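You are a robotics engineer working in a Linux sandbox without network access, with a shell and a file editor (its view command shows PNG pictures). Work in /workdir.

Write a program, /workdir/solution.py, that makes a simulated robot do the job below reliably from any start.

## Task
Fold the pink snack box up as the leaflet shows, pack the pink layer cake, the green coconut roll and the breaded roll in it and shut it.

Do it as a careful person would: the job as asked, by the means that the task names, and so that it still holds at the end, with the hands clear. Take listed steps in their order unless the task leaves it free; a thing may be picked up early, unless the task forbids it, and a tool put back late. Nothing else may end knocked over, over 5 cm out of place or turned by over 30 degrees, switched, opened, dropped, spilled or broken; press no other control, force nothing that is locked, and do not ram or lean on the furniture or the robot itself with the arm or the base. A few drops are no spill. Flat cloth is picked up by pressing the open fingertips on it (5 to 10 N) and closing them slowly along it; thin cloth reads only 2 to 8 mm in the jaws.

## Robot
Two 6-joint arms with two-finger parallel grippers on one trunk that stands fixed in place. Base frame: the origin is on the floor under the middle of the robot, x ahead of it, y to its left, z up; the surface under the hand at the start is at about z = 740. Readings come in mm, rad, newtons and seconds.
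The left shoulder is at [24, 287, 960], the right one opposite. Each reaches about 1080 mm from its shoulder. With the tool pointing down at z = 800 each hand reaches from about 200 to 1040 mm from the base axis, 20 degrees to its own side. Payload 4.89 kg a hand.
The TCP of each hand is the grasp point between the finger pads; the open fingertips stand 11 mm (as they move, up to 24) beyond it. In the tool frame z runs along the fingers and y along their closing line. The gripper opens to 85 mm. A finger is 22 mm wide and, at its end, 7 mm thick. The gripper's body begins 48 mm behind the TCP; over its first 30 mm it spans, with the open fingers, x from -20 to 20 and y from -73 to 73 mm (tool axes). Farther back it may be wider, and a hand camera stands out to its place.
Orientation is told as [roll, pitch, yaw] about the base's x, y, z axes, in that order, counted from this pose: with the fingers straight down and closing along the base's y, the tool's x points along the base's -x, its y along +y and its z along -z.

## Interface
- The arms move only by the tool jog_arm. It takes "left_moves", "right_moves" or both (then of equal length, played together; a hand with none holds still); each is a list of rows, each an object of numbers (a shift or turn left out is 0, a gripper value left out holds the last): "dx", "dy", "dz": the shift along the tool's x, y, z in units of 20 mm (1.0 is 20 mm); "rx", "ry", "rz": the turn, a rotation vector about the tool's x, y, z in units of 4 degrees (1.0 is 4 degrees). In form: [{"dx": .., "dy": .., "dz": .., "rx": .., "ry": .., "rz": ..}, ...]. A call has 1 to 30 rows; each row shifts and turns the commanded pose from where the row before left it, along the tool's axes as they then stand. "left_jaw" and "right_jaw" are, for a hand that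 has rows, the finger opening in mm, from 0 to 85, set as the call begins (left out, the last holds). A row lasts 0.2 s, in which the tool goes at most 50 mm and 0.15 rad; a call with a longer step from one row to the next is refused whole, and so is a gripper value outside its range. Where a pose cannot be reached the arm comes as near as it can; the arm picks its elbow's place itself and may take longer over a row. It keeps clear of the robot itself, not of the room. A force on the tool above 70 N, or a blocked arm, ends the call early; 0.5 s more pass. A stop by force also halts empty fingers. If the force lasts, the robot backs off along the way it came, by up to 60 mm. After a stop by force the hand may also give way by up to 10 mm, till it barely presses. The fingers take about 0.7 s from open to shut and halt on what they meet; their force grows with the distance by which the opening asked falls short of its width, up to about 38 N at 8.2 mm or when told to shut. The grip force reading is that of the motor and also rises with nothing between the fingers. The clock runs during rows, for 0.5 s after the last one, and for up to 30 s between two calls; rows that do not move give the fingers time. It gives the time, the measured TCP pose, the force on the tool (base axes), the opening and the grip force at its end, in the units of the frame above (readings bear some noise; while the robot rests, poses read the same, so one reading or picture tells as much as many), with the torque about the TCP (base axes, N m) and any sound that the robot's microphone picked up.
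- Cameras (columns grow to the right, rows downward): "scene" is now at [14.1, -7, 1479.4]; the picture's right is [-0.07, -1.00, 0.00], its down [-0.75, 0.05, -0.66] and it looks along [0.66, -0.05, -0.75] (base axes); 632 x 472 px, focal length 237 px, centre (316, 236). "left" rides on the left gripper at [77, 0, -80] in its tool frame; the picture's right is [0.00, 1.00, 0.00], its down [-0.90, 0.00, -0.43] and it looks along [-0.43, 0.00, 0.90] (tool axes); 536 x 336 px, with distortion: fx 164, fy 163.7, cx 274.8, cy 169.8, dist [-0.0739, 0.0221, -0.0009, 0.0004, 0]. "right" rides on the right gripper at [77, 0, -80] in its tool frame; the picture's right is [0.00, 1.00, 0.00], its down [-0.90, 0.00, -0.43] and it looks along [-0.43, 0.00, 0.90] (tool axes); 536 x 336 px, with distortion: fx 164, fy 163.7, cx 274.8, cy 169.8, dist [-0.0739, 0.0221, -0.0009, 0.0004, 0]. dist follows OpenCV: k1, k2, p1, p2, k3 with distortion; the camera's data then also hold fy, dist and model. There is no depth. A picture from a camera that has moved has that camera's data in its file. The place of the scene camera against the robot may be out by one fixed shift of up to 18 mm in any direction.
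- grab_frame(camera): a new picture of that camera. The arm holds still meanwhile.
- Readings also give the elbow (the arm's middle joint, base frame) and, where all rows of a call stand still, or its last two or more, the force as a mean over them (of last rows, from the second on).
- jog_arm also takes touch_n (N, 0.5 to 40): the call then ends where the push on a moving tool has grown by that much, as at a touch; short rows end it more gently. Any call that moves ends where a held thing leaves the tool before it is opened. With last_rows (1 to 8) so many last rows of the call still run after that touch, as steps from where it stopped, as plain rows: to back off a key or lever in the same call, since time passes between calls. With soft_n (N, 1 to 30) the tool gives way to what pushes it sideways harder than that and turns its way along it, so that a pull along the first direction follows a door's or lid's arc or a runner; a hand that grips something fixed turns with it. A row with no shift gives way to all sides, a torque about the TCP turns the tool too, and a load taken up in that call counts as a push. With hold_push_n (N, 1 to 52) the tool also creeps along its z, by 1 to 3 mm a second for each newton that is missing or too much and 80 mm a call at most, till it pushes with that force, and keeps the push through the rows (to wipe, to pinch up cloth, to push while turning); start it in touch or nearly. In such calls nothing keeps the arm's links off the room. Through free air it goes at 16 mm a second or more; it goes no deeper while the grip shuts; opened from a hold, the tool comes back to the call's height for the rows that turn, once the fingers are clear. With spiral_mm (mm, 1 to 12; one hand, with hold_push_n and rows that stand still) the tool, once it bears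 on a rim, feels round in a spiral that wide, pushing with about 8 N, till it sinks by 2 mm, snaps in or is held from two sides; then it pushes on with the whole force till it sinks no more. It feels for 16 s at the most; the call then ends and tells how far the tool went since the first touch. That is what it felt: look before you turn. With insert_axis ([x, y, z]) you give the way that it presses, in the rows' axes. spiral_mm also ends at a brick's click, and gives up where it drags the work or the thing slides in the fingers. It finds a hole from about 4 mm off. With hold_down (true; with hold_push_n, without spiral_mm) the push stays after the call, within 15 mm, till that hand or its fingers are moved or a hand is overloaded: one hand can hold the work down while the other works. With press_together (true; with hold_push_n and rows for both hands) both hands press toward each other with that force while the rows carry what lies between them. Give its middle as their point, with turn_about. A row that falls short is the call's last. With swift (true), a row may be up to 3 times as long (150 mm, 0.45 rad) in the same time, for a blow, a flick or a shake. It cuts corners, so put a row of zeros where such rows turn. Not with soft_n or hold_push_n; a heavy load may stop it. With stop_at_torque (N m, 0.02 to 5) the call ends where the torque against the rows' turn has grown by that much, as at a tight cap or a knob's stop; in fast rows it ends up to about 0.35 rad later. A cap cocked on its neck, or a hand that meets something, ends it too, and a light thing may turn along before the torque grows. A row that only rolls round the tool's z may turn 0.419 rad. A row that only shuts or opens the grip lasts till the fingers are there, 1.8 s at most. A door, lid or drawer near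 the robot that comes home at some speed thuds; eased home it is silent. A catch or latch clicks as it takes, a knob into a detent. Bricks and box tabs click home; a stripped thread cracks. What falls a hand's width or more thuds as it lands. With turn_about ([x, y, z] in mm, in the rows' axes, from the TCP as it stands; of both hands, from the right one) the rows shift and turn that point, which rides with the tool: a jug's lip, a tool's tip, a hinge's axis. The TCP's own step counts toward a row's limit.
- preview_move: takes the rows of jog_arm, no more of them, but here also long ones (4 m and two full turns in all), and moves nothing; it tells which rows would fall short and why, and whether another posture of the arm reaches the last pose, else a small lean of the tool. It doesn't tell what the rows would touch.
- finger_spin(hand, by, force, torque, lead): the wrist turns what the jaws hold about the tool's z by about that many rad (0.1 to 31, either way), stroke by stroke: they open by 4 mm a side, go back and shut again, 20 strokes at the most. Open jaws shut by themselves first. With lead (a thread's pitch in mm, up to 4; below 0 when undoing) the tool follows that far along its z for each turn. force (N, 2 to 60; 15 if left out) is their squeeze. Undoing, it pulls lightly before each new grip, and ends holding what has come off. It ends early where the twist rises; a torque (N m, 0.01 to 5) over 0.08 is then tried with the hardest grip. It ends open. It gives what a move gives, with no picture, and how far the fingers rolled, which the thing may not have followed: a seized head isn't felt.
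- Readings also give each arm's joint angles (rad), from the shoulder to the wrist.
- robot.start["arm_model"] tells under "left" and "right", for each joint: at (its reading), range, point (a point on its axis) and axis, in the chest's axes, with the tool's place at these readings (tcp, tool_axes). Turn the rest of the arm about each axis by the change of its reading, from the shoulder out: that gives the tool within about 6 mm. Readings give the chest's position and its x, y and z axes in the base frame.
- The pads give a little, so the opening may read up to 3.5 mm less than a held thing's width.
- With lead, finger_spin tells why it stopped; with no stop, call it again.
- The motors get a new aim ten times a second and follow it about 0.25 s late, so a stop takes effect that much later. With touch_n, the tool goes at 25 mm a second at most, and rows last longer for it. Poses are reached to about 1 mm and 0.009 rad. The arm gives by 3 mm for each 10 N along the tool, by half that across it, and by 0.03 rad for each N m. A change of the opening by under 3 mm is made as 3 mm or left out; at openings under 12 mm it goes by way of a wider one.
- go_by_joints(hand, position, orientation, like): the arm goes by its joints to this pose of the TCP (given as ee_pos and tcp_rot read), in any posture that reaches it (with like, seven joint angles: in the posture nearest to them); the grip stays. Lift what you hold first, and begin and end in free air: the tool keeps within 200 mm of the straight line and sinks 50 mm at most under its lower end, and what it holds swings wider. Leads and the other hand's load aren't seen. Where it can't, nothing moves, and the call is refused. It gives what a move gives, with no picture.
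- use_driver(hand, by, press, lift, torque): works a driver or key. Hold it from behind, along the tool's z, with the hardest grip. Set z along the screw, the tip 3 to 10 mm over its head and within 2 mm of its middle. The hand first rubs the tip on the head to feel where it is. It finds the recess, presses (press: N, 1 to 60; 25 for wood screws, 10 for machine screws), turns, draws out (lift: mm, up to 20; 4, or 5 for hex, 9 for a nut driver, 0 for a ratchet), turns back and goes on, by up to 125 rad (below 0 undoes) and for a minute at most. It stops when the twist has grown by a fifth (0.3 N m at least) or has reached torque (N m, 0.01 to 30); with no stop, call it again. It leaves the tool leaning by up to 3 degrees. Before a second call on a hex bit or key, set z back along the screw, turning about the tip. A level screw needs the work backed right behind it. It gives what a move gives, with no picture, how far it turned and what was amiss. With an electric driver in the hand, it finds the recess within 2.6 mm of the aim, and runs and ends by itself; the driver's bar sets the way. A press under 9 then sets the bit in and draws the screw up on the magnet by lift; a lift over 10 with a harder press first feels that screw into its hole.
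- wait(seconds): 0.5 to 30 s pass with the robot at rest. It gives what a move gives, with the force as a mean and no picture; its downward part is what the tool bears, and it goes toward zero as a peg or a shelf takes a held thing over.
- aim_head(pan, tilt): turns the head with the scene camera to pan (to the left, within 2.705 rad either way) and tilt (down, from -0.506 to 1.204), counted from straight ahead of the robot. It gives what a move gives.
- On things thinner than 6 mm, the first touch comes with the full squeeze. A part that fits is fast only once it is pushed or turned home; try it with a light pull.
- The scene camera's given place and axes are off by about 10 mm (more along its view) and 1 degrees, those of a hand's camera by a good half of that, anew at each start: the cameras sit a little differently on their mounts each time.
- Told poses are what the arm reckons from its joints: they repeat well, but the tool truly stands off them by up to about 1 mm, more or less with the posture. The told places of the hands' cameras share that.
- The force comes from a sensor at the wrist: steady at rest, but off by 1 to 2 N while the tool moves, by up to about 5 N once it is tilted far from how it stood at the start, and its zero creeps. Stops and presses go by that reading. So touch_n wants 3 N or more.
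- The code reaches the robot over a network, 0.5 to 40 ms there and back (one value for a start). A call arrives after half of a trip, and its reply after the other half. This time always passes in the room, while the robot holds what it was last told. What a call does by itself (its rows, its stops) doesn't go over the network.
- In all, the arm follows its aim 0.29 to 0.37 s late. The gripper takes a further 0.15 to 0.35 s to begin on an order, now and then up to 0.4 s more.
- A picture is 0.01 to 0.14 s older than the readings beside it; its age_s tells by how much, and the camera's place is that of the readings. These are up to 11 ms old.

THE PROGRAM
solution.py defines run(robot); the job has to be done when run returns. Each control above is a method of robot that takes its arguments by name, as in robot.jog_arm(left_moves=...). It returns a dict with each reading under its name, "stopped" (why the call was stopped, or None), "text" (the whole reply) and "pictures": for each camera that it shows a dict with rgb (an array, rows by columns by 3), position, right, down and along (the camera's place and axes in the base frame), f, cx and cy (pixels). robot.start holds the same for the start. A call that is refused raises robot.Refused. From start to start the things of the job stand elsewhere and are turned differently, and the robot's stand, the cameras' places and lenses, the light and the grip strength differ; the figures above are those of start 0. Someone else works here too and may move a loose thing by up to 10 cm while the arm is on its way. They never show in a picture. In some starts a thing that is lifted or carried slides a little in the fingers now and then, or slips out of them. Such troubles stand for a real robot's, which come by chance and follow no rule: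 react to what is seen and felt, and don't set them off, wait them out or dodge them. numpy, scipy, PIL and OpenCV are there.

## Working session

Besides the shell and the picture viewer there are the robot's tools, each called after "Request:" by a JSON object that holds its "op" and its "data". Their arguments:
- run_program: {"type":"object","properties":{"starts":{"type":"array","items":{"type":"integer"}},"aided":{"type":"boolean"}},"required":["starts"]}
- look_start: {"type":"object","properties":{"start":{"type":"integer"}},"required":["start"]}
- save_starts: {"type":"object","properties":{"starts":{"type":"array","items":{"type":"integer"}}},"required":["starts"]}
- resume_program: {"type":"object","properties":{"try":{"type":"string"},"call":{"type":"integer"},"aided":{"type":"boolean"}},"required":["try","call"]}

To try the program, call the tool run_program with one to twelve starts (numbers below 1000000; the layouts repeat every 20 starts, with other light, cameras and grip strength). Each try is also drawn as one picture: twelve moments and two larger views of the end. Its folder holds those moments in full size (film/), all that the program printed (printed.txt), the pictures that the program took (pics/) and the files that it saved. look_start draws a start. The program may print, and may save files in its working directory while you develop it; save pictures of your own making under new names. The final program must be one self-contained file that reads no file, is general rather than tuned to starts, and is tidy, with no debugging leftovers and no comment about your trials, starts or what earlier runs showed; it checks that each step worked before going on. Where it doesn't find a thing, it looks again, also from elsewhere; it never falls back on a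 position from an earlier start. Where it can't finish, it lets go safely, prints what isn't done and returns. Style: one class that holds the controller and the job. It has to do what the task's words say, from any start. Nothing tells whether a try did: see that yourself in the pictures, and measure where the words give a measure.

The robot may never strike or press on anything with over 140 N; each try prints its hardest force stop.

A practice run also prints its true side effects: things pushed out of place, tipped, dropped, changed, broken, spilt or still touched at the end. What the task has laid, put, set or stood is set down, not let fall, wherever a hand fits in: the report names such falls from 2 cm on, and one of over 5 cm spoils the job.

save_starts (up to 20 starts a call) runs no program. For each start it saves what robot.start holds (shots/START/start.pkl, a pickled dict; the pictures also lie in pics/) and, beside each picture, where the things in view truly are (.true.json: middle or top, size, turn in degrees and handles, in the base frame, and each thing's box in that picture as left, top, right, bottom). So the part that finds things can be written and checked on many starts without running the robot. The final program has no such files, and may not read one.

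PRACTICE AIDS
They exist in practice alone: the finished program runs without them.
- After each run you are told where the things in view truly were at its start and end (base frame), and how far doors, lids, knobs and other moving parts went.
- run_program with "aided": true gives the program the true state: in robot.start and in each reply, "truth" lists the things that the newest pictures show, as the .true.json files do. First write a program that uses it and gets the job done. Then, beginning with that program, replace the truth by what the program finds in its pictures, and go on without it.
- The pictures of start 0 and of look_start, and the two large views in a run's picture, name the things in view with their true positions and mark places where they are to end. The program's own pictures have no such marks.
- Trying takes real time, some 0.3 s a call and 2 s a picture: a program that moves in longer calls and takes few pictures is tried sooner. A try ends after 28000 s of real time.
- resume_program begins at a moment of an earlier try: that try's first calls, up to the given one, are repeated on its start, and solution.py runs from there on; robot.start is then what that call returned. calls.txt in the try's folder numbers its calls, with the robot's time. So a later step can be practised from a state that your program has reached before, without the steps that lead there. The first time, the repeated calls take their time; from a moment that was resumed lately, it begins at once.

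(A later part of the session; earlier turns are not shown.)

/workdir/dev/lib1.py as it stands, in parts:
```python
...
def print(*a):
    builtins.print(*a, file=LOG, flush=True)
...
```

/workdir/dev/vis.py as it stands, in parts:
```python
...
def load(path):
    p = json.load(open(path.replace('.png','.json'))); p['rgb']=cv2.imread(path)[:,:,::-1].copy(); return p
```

```bash
cd /workdir; sed -n 560,1042p solution.py
```

```text
        dish = np.median([place[1] for place in self.snack_places.values()])
        self.work_spot = np.array([edge + 105, dish + 275, angle])

    # ------------------------------------------------------------------ folding

    def slide_to_work_spot(self):
        """Shifts the flat blank with a fingertip of each hand standing in two opposite notches of it."""
        for limits in ((10, 8, 4), (10, 8, 4), (12, 10, 5), (14, 12, 6)):
            self.locate("right")
            if np.all(np.abs(self.work_spot - self.spot) < limits):
                return
            shift, spin = self.to_box((*self.work_spot[:2], TABLE_Z)), self.work_spot[2] - self.spot[2]
            shift[0] += np.clip(shift[0], -6, 6)  # the play in the notches
            side = 1 if spin < 8 else -1
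            notches = {"left": np.array([side * 121.5, 134, 0.6]), "right": np.array([side * -91.5, -136, 0.6])}
            order = {}
            for hand, notch in notches.items():
                self.travel(hand, notch + 6 * UP, across(hand), touch_n=8)
                self.move(hand, notch, step=2)
                turns = [(share, turn("z", share * spin)) for share in sweep(0, 1, 0.04)]
                path = [(share * shift + turned @ notch, turned @ across(hand)) for share, turned in turns]
                order[hand + "_moves"] = self.plan_rows(hand, path, TIP, 45)
            self.jog(**order, touch_n=12)
            self.let_go()
        raise Setback("the box would not slide")

    def hold_down(self, hand, y, lean, load):
        """Has one hand hold the card against the table and the other look where it then lies."""
        place = np.array([0, y, CARD])
        for _ in range(4):
            if self.holder == hand and np.linalg.norm(self.pose(hand, HEEL)[0] - place) < 8:
                self.bear(hand, load)
                return
            self.let_go()
            if any(self.folds.values()):
                self.locate("right")
            else:
                self.slide_to_work_spot()
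            self.press_on(hand, place, lean, load, HEEL)
            self.holder = hand
            self.locate(OTHER[hand])
        raise Setback("the box would not be held")

    def hold_rim(self, lean, load):
        """Holds the box by the front wall's outer top edge, the fingertip reaching in over it."""
        place, point = np.array([0, -WALL_Y - CARD / 2, RIM_Z]), TOE + (9, 0, 0)
        self.let_go()
        self.locate("right")
        self.press_on("right", place, lean, load, point)
        self.holder = "right"
        if self.has_moved("left", 9):
            raise Setback("the finger is not on the box's rim")

    def has_moved(self, hand, margin):
        """Looks at the box again, and keeps its known spot unless it is out by more than the margin."""
        spot = self.spot
        self.locate(hand)
        moved = np.abs(self.spot - spot).max() > margin
        self.spot = self.spot if moved else spot
        return moved

    def expect(self, folds):
        """Notes the angles at which the folds now in hand should come to rest."""
        self.loose = tuple(folds)
        self.folds = {**self.folds, **folds}

    def check_fold(self, hand, least, *names):
        """Checks that the folds add up to at least an angle."""
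        self.has_moved(hand, 4)
        angle = sum(self.folds[name] for name in names)
        if angle < least:
            raise Setback(f"the {names[-1]} stands at {angle:.0f} degrees")

    def pry_up(self, hand, crease, out, length, axes, squeeze):
        """Gets a finger's flank under the edge of a flat panel.

        The flank presses on the edge and rises with it, which leaves the edge standing off the
        table; then it takes the edge again from lower down. Returns the tool point that touches
        and the function that gives its place for a fold angle and a distance from the crease.
        """
        point = TOE if axes[:, 0] @ out > 0 else HEEL

        def arc(angle, radius):
            c, s = cos_sin(angle)
            return crease + (radius * c + CARD / 2 * s) * out + (radius * s - CARD / 2 * c + 0.5) * UP

        clear = arc(0, length + 9) + 2 * UP
        self.travel(hand, clear + 4 * UP, axes, point)
        self.wait(0.5)
        self.zero_force(hand)
        self.bear(self.holder, self.force(self.holder)[2], 0.4 * squeeze * out)
        for level in (-3, 1.6, -3, 2):  # every other go stays above the table, whose edge may be in the way
            radius = length - squeeze / ARM_STIFFNESS
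            inward = [arc(0, distance) + level * UP for distance in (length + 5, radius)]
            self.move(hand, *inward, point=point, step=2, pressing=True)
            push = self.force(hand) @ out
            radius -= np.clip((squeeze - push) / ARM_STIFFNESS, -2, 4)
            self.move(hand, *[arc(a, radius) for a in sweep(2, 34, 2)], point=point, pressing=True)
            self.wait(1)
            slipped = push > 4 and self.force(hand) @ out < 2.5
            self.move(hand, arc(34, length), (*clear[:2], arc(34, length)[2]), clear, point=point, step=5)
            if not slipped:
                break
            squeeze += 2
        return point, arc

    def fold_panel(self, hand, name, offset, length, angle, dwell):
        """Folds a flat panel over to an angle, holds it there and lets it spring back."""
        panel, rest, radius = PANELS[name], 0.58 * angle, length - 7.5
        axes = along(hand) if panel.out[0] else across(hand)
        self.expect({name: rest})
        self.travel(hand, 60 * panel.out * (1, 0, 0) + (0, 300 if hand == "left" else -100, 110), axes)
        point, arc = self.pry_up(hand, panel.crease + (0, offset, 0), panel.out, length, axes, 17)
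        self.move(hand, *[arc(a, radius) for a in sweep(2, angle, 5)], point=point, step=4, pressing=True)
        self.wait(dwell)
        self.move(hand, *[arc(a, radius) for a in sweep(angle, rest - 18, 9)], point=point)
        self.travel(hand, 60 * panel.out * (1, 0, 0) + (0, 300 if hand == "left" else -100, 110), axes)
        self.check_fold(hand, rest - 12, name)

    def fold_side(self, side):
        self.hold_down("left", 15, 40, 32)
        self.fold_panel("right", side + " side", -12, WALL, 153, 8)

    def sweep_ear(self, hand, side, angle):
        """Sweeps the ear on the hand's end of a standing side round its crease."""

        def place(a):
            c, s = cos_sin(a)
            off = CARD / 2 + 10.5 * abs(c) + 11 * abs(s)
            return SIDES[side] * (SIDE_X - 36 * s + off * c), OUTWARD[hand] * (EAR_Y + 36 * c + off * s), 12

        self.travel(hand, place(-30), across(hand))
        self.move(hand, *map(place, sweep(-15, angle, 7)), pressing=True)
        self.wait(5)
        self.move(hand, *map(place, sweep(angle, 0.58 * angle - 14, 9)))

    def fold_front_ear(self, side):
        """Folds the ear in, then pushes its side square so that the front wall can roll over both."""
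        self.hold_down("left", 15, 40, 32)
        self.expect({side + " front ear": 90, side + " side": 89})
        self.sweep_ear("right", side, 156)
        square_up = ((120, -90), (120, -50), (SIDE_X + 11, -50), (120, -50))
        self.move("right", *[(SIDES[side] * x, y, 30) for x, y in square_up], step=8)
        self.check_fold("right", 40, side + " front ear")

    def lift_front_wall(self):
        """Bends the front strip up by its far edge, so that a finger can get under the wall itself."""
        self.hold_down("left", 15, 40, 32)
        self.expect({"front wall": 27, "wall top": 30})
        panel, length = PANELS["front wall"], WALL + WALL_TOP + INNER_WALL
        _, arc = self.pry_up("right", panel.crease, panel.out, length, across("right"), 14)
        rise = [arc(a, length - np.interp(a, [0, 30, 72, 88], [6.5, 8, 14, 18])) for a in sweep(1, 88, 3)]
        self.move("right", *rise, point=TOE, step=6, pressing=True)
        self.wait(3)
        self.move("right", (0, -150, 75), point=TOE, step=8)
        self.check_fold("right", 15, "front wall")

    def roll_front_wall(self):
        """Stands the front wall up and rolls its inner half over the ears, down into the box."""
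        self.hold_down("left", 15, 40, 32)
        self.expect({"front wall": 90, "wall top": 90, "inner wall": 90})
        self.clicks = 0
        self.travel("right", (0, -165, 22), across("right"), TOE)
        self.move("right", ((0, -128, 12), across("right", 22)), point=TOE, step=8)
        stand = [(0, -WALL_Y, 0) + turn("x", -angle) @ (0, -42, 0) for angle in sweep(15, 90, 7)]
        self.move("right", *stand, (stand[-1], across("right")), point=TOE, step=6, pressing=True)
        self.wait(3)

        def place(dip, radius):
            return (0, -63, 54) + turn("x", -dip) @ (0, radius, CARD / 2)

        self.move("right", *[place(dip, 42) for dip in sweep(-95, -40, 6)], point=TOE, step=5, pressing=True)
        for dip in (-20, -4):
            self.move("right", place(dip, 40), point=TOE, step=3, pressing=True)
        for dip, radius in ((-3, 42), (5, 41), (15, 41), (30, 43), (50, 48), (62, 50)):
            self.move("right", place(dip, radius), point=HEEL, step=2, pressing=True)
        self.tuck_tabs(0)
        self.check_fold("right", 78, "front wall")

    def tuck_tabs(self, x):
        """Pushes the inner wall's foot up to the slots and presses the wall down into them."""
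        self.bear("left", 40, (0, 8, 0))
        for y, z in ((-46, 8), (-54, 8), (-60, 11), (-65, 19), (-65, 5)):
            self.move("right", (x, y, z), point=HEEL, step=2, pressing=True)
        self.move("right", (x, -56, 10), (x, -45, 16), point=HEEL, step=3)
        self.bear("left", 32)
        self.press_on("right", np.array([x, -63, RIM_Z]), 0, 42, TIP)
        self.wait(1)
        self.ease_off("right")

    def lock_front_wall(self):
        """Goes over the tabs again unless both have been heard to click."""
        for x in (0, TAB_X, -TAB_X):
            if self.clicks < 2:
                self.hold_down("left", 15, 40, 32)
                self.travel("right", (x, -32, 8), across("right"), HEEL, touch_n=10)
                self.tuck_tabs(x)
        if self.clicks < 2:
            raise Setback("the tabs did not click home")
        self.folds.update({name: 90 for name in PANELS if self.folds[name]})
        self.loose = ()

    def fold_back_ear(self, side):
        self.hold_down("right", 0, 35, 20)
        self.expect({side + " back ear": 95})
        self.sweep_ear("left", side, 160)
        self.check_fold("left", 40, side + " back ear")

    def fold_wing(self, side):
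        self.hold_down("right", 160, 36, 32)
        self.fold_panel("left", side + " wing", 200, FLAP, 160, 6)

    def fold_flap(self):
        """Creases the flap only part of the way: its spring against the front wall keeps the lid shut."""
        self.hold_down("right", 160, 36, 32)
        self.fold_panel("left", "flap", 0, FLAP, 113, 2)

    def lift_lid(self):
        """Hooks a finger under the slanting flap and bends the lid up enough to reach beneath it."""
        self.hold_rim(20, 22)
        self.expect({"lid": 16})

        def arc(angle, radius):
            return (0, LID_Y, CARD / 2) + turn("x", angle) @ (0, radius, 7.5)

        self.travel("left", arc(0, LID + 27), across("left", 22), TOE)
        rise = [arc(a, LID - 1 - self.setbacks) for a in sweep(0, 40, 2)]
        self.move("left", *rise, point=TOE, step=7, pressing=True)
        self.wait(5)
        self.move("left", *[arc(a, LID + 36 - a) for a in sweep(36, 8, 4)], (0, 290, 30), point=TOE)
        self.check_fold("left", 11, "lid")

    def raise_back_wall(self):
        """Swings the lid up till the back wall stands, then lets it lean back out of the way."""
        if self.holder != "right":
            self.hold_rim(20, 22)
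        self.expect({"back wall": 45, "lid": 20})
        flank = turn("x", 55) @ (0, 25, 0)
        self.travel("left", (0, 280, 15), across("left", 35), TOE)
        self.move("left", (0, 222, 15), point=TOE, step=8, touch_n=12)
        lift = [on_lid(wall, lid, LID) - flank for wall, lid in ((0, 22), (0, 32), (10, 35), (20, 35))]
        swing = [on_lid(wall, 36, 98) for wall in sweep(30, 90, 12)]
        self.move("left", *lift, *swing, point=TOE, step=5, pressing=True)
        self.wait(5)
        back = [on_lid(wall, lid, 98) for wall, lid in ((75, 34), (60, 28), (48, 22), (36, 16))]
        self.move("left", *back, (0, 250, 110), point=TOE, step=8)
        self.check_fold("left", 45, "back wall", "lid")
        self.loose = ()
        self.let_go()

    # ------------------------------------------------------------------ packing

    def set_jaw(self, opening):
        self.take_reply(self.robot.jog_arm(right_moves=[{}], right_jaw=float(opening)))

    def grip_gently(self, width):
        """Closes half a millimetre at a time till the snack is felt: any tighter and it keeps a dent."""
        for opening in width - np.arange(1, 8, 0.5):
            self.set_jaw(opening)
            for _ in range(4):
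                if self.state["right_gripper_width"] > opening + 0.45:
                    self.set_jaw(opening + 5)
                    self.set_jaw(opening)
            squeezes = []
            for _ in range(6):
                self.wait(0.5)
                squeezes.append(self.state["right_finger_force"])
            if np.mean(squeezes) > 0.3:
                return
            self.set_jaw(opening + 4)
        raise Setback("the fingers met nothing")

    def holds(self, view, snack):
        between_pads, _ = self.chart(view, snack_map(view, snack), self.pose("right")[0] + 12 * UP, 9, 3)
        return np.median(between_pads) > 0.2

    def check_held(self, view, snack):
        if not self.holds(view, snack):
            self.slips[snack] += 1
            raise Setback(f"the {snack.name} is not in the fingers")

    def room_beside(self, snack, place, angle):
        """How far the box and the other snacks lie from its two long sides, where the fingers are to go."""
        view, obstacles = self.look("right"), [(PANELS["floor"].outline, FINGER)]
        for other in SNACKS:
            found = other != snack and self.spot_snack(view, other, (*place[:2], SNACK_Z), 110)
            if found:
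                end = turn("z", found[1]) @ (0, other.length / 2, 0)
                obstacles.append((sweep(found[0] - end, found[0] + end, 3), other.width / 2))
        room = np.array([40.0, 40.0])
        for points, reach in obstacles:
            for x, y, _ in (points - place) @ turn("z", angle):
                if abs(y) < 14:
                    room[int(x > 0)] = min(room[int(x > 0)], abs(x) - reach - snack.width / 2)
        return room

    def move_aside(self, snack, place, angle, distance):
        """Takes the snack by its ends and sets it down a little to one side."""
        grasp, turned = np.array([*place[:2], GRIP_Z - 2]), turn("z", angle)
        goal = grasp + turned @ (distance, 0, 0.5)
        self.travel("right", grasp + 30 * UP, turned @ along("right"), jaw=85)
        self.move("right", grasp, step=4, touch_n=4)
        self.grip_gently(snack.length)
        try:
            self.move("right", grasp + 4 * UP, goal + 4 * UP, goal, step=3)
        finally:
            self.set_jaw(snack.length + 8)

    def pick_up(self, snack):
        """Takes the snack across its middle; returns the pose in which it was taken."""
        for _ in range(5):
            seen, angle = self.find_snack(snack)
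            room = self.room_beside(snack, seen, angle)
            by_box = np.all(np.abs(seen[:2]) < (SIDE_X + 40, WALL_Y + 20))
            if room.min() < FINGER + 7 and not by_box:
                self.move_aside(snack, seen, angle, np.sign(room[1] - room[0]) * (FINGER + 13 - room.min()))
                continue
            height, play, x = (85, 3.5, seen[0]) if by_box else (38, min(room.min() - FINGER, 11), 0)
            axes = astride(angle, x)
            self.travel("right", (*seen[:2], height), axes, jaw=snack.width + 2 * play, height=height)
            found = self.spot_snack(self.look("right"), snack, (*seen[:2], SNACK_Z), 40)
            if found and np.linalg.norm(found[0] - seen) < 6:
                grasp = (*found[0][:2], GRIP_Z), astride(found[1], x)
                self.move("right", ((*found[0][:2], height - 4), grasp[1]), grasp, step=4, touch_n=4)
                self.grip_gently(snack.width - 0.3 * self.slips[snack])
                return grasp
        raise Setback(f"the {snack.name} does not lie ready to be taken")

    def set_down(self, place, axes, highest):
        """Lowers the snack till it rests and lets it go, unless it is stopped above the highest level."""
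        self.move("right", ((*place[:2], self.pose("right")[0][2]), axes), step=15)
        try:
            self.move("right", (*place[:2], GRIP_Z + 1), step=4, touch_n=4)
        except Setback:
            if self.pose("right")[0][2] > highest:
                raise
        self.set_jaw(self.state["right_gripper_width"] + 7)
        self.move("right", (*place[:2], CARRY_Z), step=12)

    def lay_in(self, snack, slot):
        """Carries the held snack low to the box, over its front wall and down to its place."""
        here = self.pose("right")[0]
        self.move("right", (*here[:2], 20), (*here[:2], 36), step=6)
        if here[1] < -125:
            self.move("right", ((slot[0], -125, 36), across("right")), step=18)
            self.check_held(self.look("right"), snack)
        self.move("right", (*self.pose("right")[0][:2], CARRY_Z), ((*slot[:2], CARRY_Z), across("right")), step=18)
        view = self.look("right")
        self.check_held(view, snack)
        if not self.fit_box(view):
            raise Setback("the box is not under the hand")
        tips = self.pose("right")[0]
        seat, _ = self.spot_snack(view, snack, tips + (SNACK_Z - GRIP_Z) * UP, 20) or (tips, 0)
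        self.set_down(slot - (0, seat[1] - tips[1], 0), astride(0, slot[0]), GRIP_Z + 10)

    @staticmethod
    def lies_inside(snack, place, angle):
        extent = np.abs(turn("z", angle)) @ (snack.width / 2, snack.length / 2, 0)
        return np.all((np.abs(place - (0, 4, 0)) + extent)[:2] < (76, 53))

    def check_packed(self, *snacks):
        self.travel("right", (0, 20, 100), across("right"), jaw=85)
        view = self.look("right")
        self.fit_box(view)
        for snack in snacks:
            found = self.spot_snack(view, snack, (0, 0, SNACK_Z), 70) or self.find_snack(snack)
            if not self.lies_inside(snack, *found):
                raise Setback(f"the {snack.name} does not lie well inside the box")

    def pack(self, snack, x):
        """Lays the snack in at this x. If that fails with the snack still in hand, it is put back."""
        self.locate("right")
        if self.setbacks >= 3 and self.lies_inside(snack, *self.find_snack(snack)):
            return
        place, axes = self.pick_up(snack)
        place, axes = self.to_base(place), self.axes @ axes
        try:
            self.lay_in(snack, np.array([x, 5.0, 0.0]))
        except Setback:
            if self.holds(self.look("right"), snack):
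                self.move("right", (*self.pose("right")[0][:2], CARRY_Z), step=12)
                self.set_down(self.to_box(place), self.axes.T @ axes, CARRY_Z)
            self.snack_places[snack] = place
            raise
        self.check_packed(snack)

    # ------------------------------------------------------------------ shutting

    def swing_lid_over(self):
        """Pushes the lid from behind till the back wall stands and the flap hangs over the front wall."""
        self.travel("left", on_lid(32, 14, 60) + (0, 90, 0), across("left", 35), TOE, height=130)
        swing = ((38, 18, 60), (50, 23, 60), (62, 28, 55), (74, 33, 50), (88, 38, 50), (88, 48, 50), (88, 57, 50))
        self.move("left", *[on_lid(*stage) for stage in swing], point=TOE, step=5, pressing=True)
        self.holder = "left"

    def tuck_flap(self):
        """The left hand lowers the lid while the right one steers its flap in behind the front wall."""
        self.move("right", self.pose("right")[0], self.pose("right")[0] + (0, -10, 5), step=4)
        self.move("right", (0, -105, 60), ((0, -105, 58), across("right")), point=TOE, step=10)
        self.move("left", on_lid(88, 74, 28), point=HEEL, step=3, pressing=True)
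        self.move("right", (0, -50, 56), (0, -50, 50), point=TOE, step=3, pressing=True)
        self.move("left", on_lid(85, 84, 28), point=HEEL, step=1, pressing=True)
        self.move("right", ((0, -50, 56), across("right", 18)), point=TOE, step=1, pressing=True)
        self.move("left", on_lid(85, 102, 28), on_lid(85, 92, 28), point=HEEL, step=1, pressing=True)
        self.move("right", (0, -50, 62), (0, -80, 62), point=TOE, step=3)
        self.wait(4)
        self.ease_off("left")

    def press_lid_home(self):
        self.stand_by("right")
        self.travel("left", (0, -25, RIM_Z + 25), across("left", 20), HEEL)
        self.move("left", (0, -25, RIM_Z), point=HEEL, step=3, pressing=True)
        self.wait(6)
        self.let_go()

    def shut_lid(self):
        """Shuts the lid, and checks after a while that it has not sprung open."""
        self.hold_rim(35, 15)
        self.expect({"back wall": 89, "lid": 91, "flap": 88})
        self.swing_lid_over()
        self.tuck_flap()
        self.check_fold("right", 163, "back wall", "lid")
        self.press_lid_home()
        self.wait(10)
        self.check_fold("right", 172, "back wall", "lid")
        self.let_go()

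    # ------------------------------------------------------------------ the job

    def attempt(self, step, *arguments):
        """Does a step, beginning it afresh after each setback."""
        self.setbacks = 0
        while True:
            try:
                if self.setbacks:
                    self.let_go()
                return step(*arguments)
            except Setback:
                self.setbacks += 1
                if self.setbacks == ATTEMPTS:
                    raise

    def fold_box(self):
        """Makes the leaflet's folds; the lid's wings and flap are creased while the table still backs them."""
        self.attempt(self.survey)
        for side in ("far", "near"):
            self.attempt(self.fold_side, side)
        for side in ("near", "far"):
            self.attempt(self.fold_front_ear, side)
        for step in (self.lift_front_wall, self.roll_front_wall, self.lock_front_wall):
            self.attempt(step)
        for step in (self.fold_back_ear, self.fold_wing):
            for side in ("near", "far"):
                self.attempt(step, side)
        for step in (self.fold_flap, self.lift_lid, self.raise_back_wall):
            self.attempt(step)

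    def pack_snacks(self):
        row = sorted(SNACKS, key=lambda snack: self.snack_places[snack][0])
        for snack in SNACKS:
            self.attempt(self.pack, snack, 48.0 * (row.index(snack) - 1))
        self.attempt(self.check_packed, *SNACKS)

    def shut_box(self):
        self.attempt(self.shut_lid)

    def run(self):
        stages = {"folding the box": self.fold_box, "packing it": self.pack_snacks, "shutting it": self.shut_box}
        for done, stage in enumerate(stages.values()):
            try:
                stage()
            except Setback as setback:
                print(f"Not done: {', '.join(list(stages)[done:])} ({setback}).")
                try:
                    self.let_go()
                except Setback as stop:
                    print(f"The hands could not be cleared ({stop}).")
                return
        print("The box is folded, packed and shut.")


def run(robot):
    BoxPacker(robot).run()
```

```bash
cd /workdir; ls v | head -150; ls runs | tail -8; ls runs/003_start0 runs/002_start0; python - <<'E'
import pickle
for r in ('002','003'):
    for i in range(9):
        try:
            p=pickle.load(open(f'runs/{r}_start0/leaf{i}.pkl','rb'))
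            print(r,i,type(p), list(p.keys()) if isinstance(p,dict) else '', p.get('position') if isinstance(p,dict) else '')
        except Exception as e: print(r,i,e)
E
```

```text
a.png
b.png
leaf.png
069_start306
069_start310
069_start311
069_start312
069_start313
069_start316
069_start317
069_start318
runs/002_start0:
blank0.pkl
blank1.pkl
blank2.pkl
blank3.pkl
blank4.pkl
blank5.pkl
blank6.pkl
blank7.pkl
calls.txt
film.png
leaf0.pkl
leaf1.pkl
leaf2.pkl
leaf3.pkl
leaf4.pkl
leaf5.pkl
leaf6.pkl
leaf7.pkl
leaf8.pkl
printed.txt
solution.py

runs/003_start0:
calls.txt
film.png
g0.pkl
g1.pkl
g2.pkl
g3.pkl
g4.pkl
leaf0.pkl
leaf1.pkl
leaf2.pkl
leaf3.pkl
leaf4.pkl
leaf5.pkl
leaf6.pkl
leaf7.pkl
printed.txt
r0.pkl
s0.pkl
s1.pkl
solution.py
002 0 <class 'dict'> ['position', 'right', 'down', 'along', 'f', 'cx', 'cy', 'fy', 'dist', 'model', 'age_s', 'rgb'] [701.1 170.8 911.5]
002 1 <class 'dict'> ['position', 'right', 'down', 'along', 'f', 'cx', 'cy', 'fy', 'dist', 'model', 'age_s', 'rgb'] [701.2  40.6 911.8]
002 2 <class 'dict'> ['position', 'right', 'down', 'along', 'f', 'cx', 'cy', 'fy', 'dist', 'model', 'age_s', 'rgb'] [701.  -89.6 911.9]
002 3 <class 'dict'> ['position', 'right', 'down', 'along', 'f', 'cx', 'cy', 'fy', 'dist', 'model', 'age_s', 'rgb'] [685.7 170.4 841.1]
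002 4 <class 'dict'> ['position', 'right', 'down', 'along', 'f', 'cx', 'cy', 'fy', 'dist', 'model', 'age_s', 'rgb'] [685.9  40.1 841.4]
002 5 <class 'dict'> ['position', 'right', 'down', 'along', 'f', 'cx', 'cy', 'fy', 'dist', 'model', 'age_s', 'rgb'] [685.7 -89.8 841.3]
002 6 <class 'dict'> ['position', 'right', 'down', 'along', 'f', 'cx', 'cy', 'fy', 'dist', 'model', 'age_s', 'rgb'] [666.  170.9 780.5]
002 7 <class 'dict'> ['position', 'right', 'down', 'along', 'f', 'cx', 'cy', 'fy', 'dist', 'model', 'age_s', 'rgb'] [665.9  40.6 781. ]
002 8 <class 'dict'> ['position', 'right', 'down', 'along', 'f', 'cx', 'cy', 'fy', 'dist', 'model', 'age_s', 'rgb'] [666.2 -89.5 780.9]
003 0 <class 'dict'> ['position', 'right', 'down', 'along', 'f', 'cx', 'cy', 'fy', 'dist', 'model', 'age_s', 'rgb'] [808.8 190.9 972.1]
003 1 <class 'dict'> ['position', 'right', 'down', 'along', 'f', 'cx', 'cy', 'fy', 'dist', 'model', 'age_s', 'rgb'] [809.   91.  972.1]
003 2 <class 'dict'> ['position', 'right', 'down', 'along', 'f', 'cx', 'cy', 'fy', 'dist', 'model', 'age_s', 'rgb'] [808.5  -9.7 971.8]
003 3 <class 'dict'> ['position', 'right', 'down', 'along', 'f', 'cx', 'cy', 'fy', 'dist', 'model', 'age_s', 'rgb'] [ 808.7 -109.5  972.1]
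003 4 <class 'dict'> ['position', 'right', 'down', 'along', 'f', 'cx', 'cy', 'fy', 'dist', 'model', 'age_s', 'rgb'] [760.4 191.2 923.5]
003 5 <class 'dict'> ['position', 'right', 'down', 'along', 'f', 'cx', 'cy', 'fy', 'dist', 'model', 'age_s', 'rgb'] [760.2  90.8 923.9]
003 6 <class 'dict'> ['position', 'right', 'down', 'along', 'f', 'cx', 'cy', 'fy', 'dist', 'model', 'age_s', 'rgb'] [760.1  -9.2 924. ]
003 7 <class 'dict'> ['position', 'right', 'down', 'along', 'f', 'cx', 'cy', 'fy', 'dist', 'model', 'age_s', 'rgb'] [ 760.2 -108.9  924. ]
003 8 [Errno 2] No such file or directory: 'runs/003_start0/leaf8.pkl'
```

```bash
cd /workdir; python - <<'E'
import pickle, cv2, numpy as np
from PIL import Image
def und(p, scale=3):
    K=np.array([[p['f'],0,p['cx']],[0,p['fy'],p['cy']],[0,0,1]])
    K2=K.copy(); K2[:2]*=scale
    m1,m2=cv2.initUndistortRectifyMap(K,np.array(p['dist']),None,K2,(536*scale,336*scale),cv2.CV_32FC1)
    im=cv2.remap(p['rgb'],m1,m2,cv2.INTER_CUBIC)
    return np.clip(im*1.5,0,255).astype(np.uint8)[::-1,::-1]
ims=[und(pickle.load(open(f'runs/003_start0/leaf{i}.pkl','rb'))) for i in (1,2)]
Image.fromarray(np.vstack(ims)).save('v/leaf_big.png')
E
cat dev/full dev/rs dev/final dev/mk; wc -l dev/*
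```

```text
#!/bin/bash
cd /workdir; printf 'def run(robot):\n    Dev(robot).run()\n' | dev/mk
#!/bin/bash
# rs RUNDIR CALL  (body of run on stdin)
cd /workdir; { echo "def run(robot):"; echo "    b = Dev(robot, '$(base64 -w0 runs/$1/at$2.pkl)')"; sed 's/^/    /'; } | dev/mk
#!/bin/bash
cd /workdir
grep -vE '^\s*self\.(log|say)\(|^\s*self\.(contrast|merits) =' dev/core.py | python3 -c "
import sys
s=sys.stdin.read()
s=s.replace('''            except Setback as setback:
                self.setbacks += 1''','''            except Setback:
                self.setbacks += 1''')
open('solution.py','w').write(s)"
python3 -m py_compile solution.py; grep -nE 'self\.(log|say)|open\(|pickle|truth' solution.py; awk 'length>120{print FILENAME": "FNR": "length}' solution.py; wc -l solution.py
#!/bin/bash
cd /workdir; cat dev/core.py dev/aid.py - > solution.py; python3 -m py_compile solution.py
    88 dev/aid.py
    63 dev/aid_old.py
  1070 dev/core.py
   417 dev/core_aided.py
     9 dev/ed.py
     9 dev/ends.py
    10 dev/final
     2 dev/full
    44 dev/lib0.py
    94 dev/lib1.py
     2 dev/mk
     9 dev/mont
    37 dev/off.py
     2 dev/pr
     3 dev/rs
    21 dev/run_a.py
     2 dev/sm
   140 dev/steps.py
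    14 dev/vis.py
  2036 total
```

View /workdir/v/leaf_big.png

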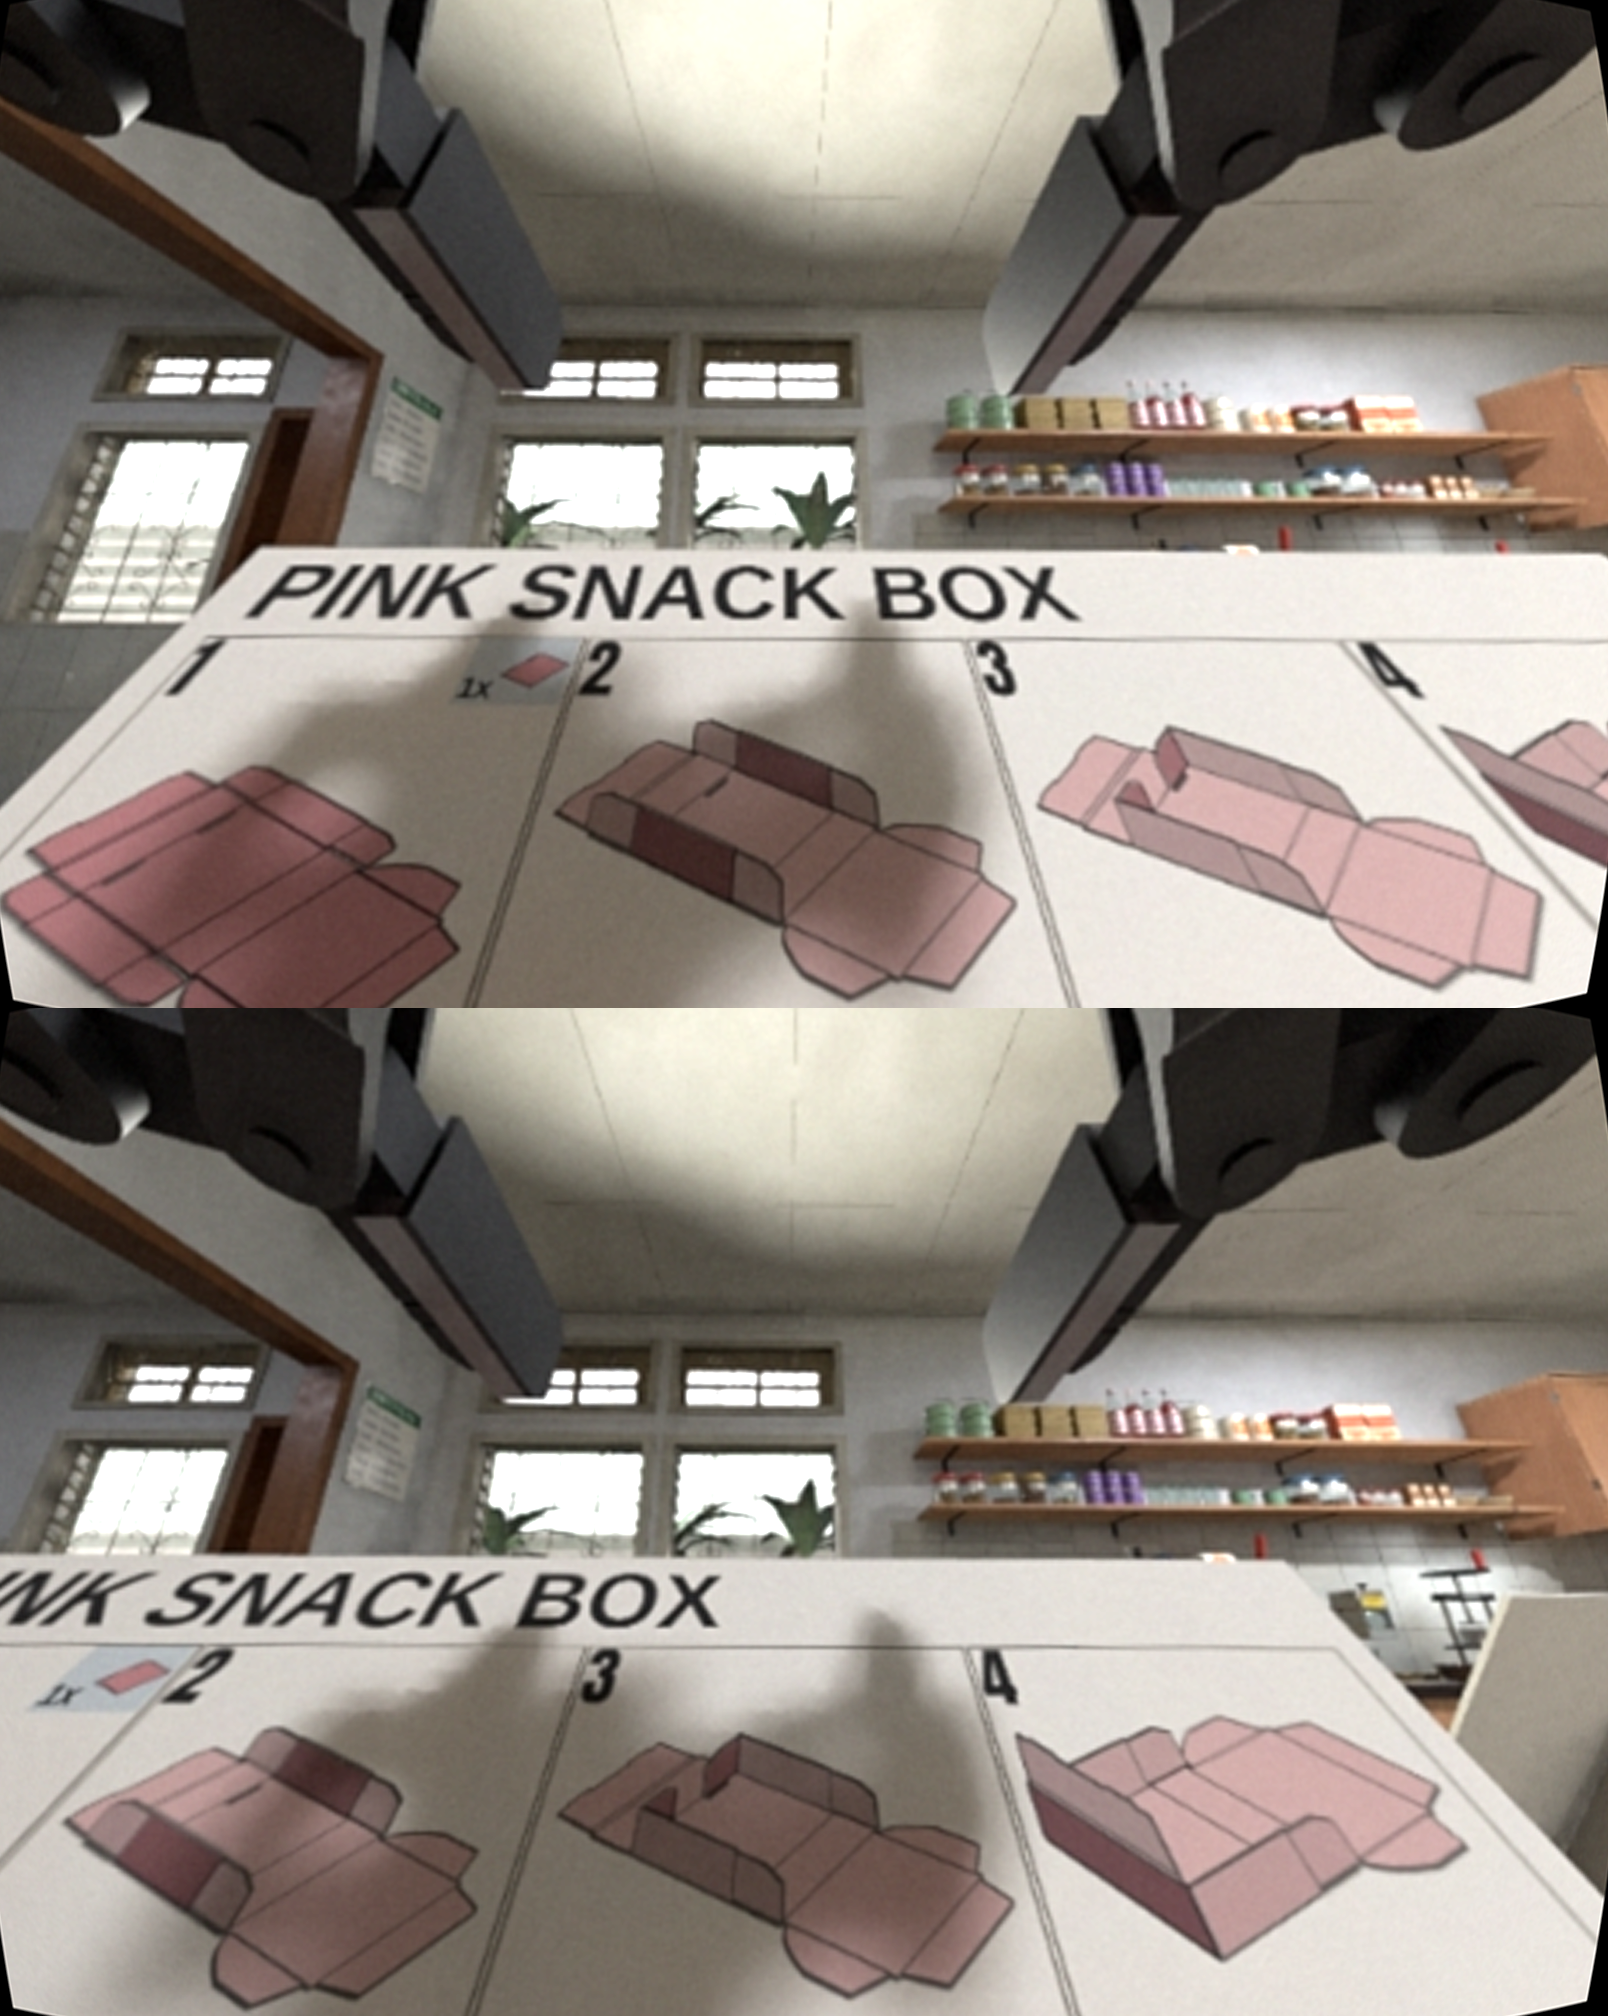

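```bash
cd /workdir; python - <<'E'
import pickle, cv2, numpy as np
from PIL import Image
def und(p, scale=4):
    K=np.array([[p['f'],0,p['cx']],[0,p['fy'],p['cy']],[0,0,1]])
    K2=K.copy(); K2[:2]*=scale
    m1,m2=cv2.initUndistortRectifyMap(K,np.array(p['dist']),None,K2,(536*scale,336*scale),cv2.CV_32FC1)
    im=cv2.remap(p['rgb'],m1,m2,cv2.INTER_CUBIC)
    return np.clip(im*1.5,0,255).astype(np.uint8)[::-1,::-1][700:]
ims=[und(pickle.load(open(f'runs/003_start0/leaf{i}.pkl','rb'))) for i in (5,6)]
Image.fromarray(np.vstack(ims)).save('v/leaf_big2.png')
E
cat runs/069_start300/printed.txt | head -80; ls runs/069_start300
```

```text
The box is folded, packed and shut.
calls.txt
film
film.png
pics
printed.txt
solution.py
```

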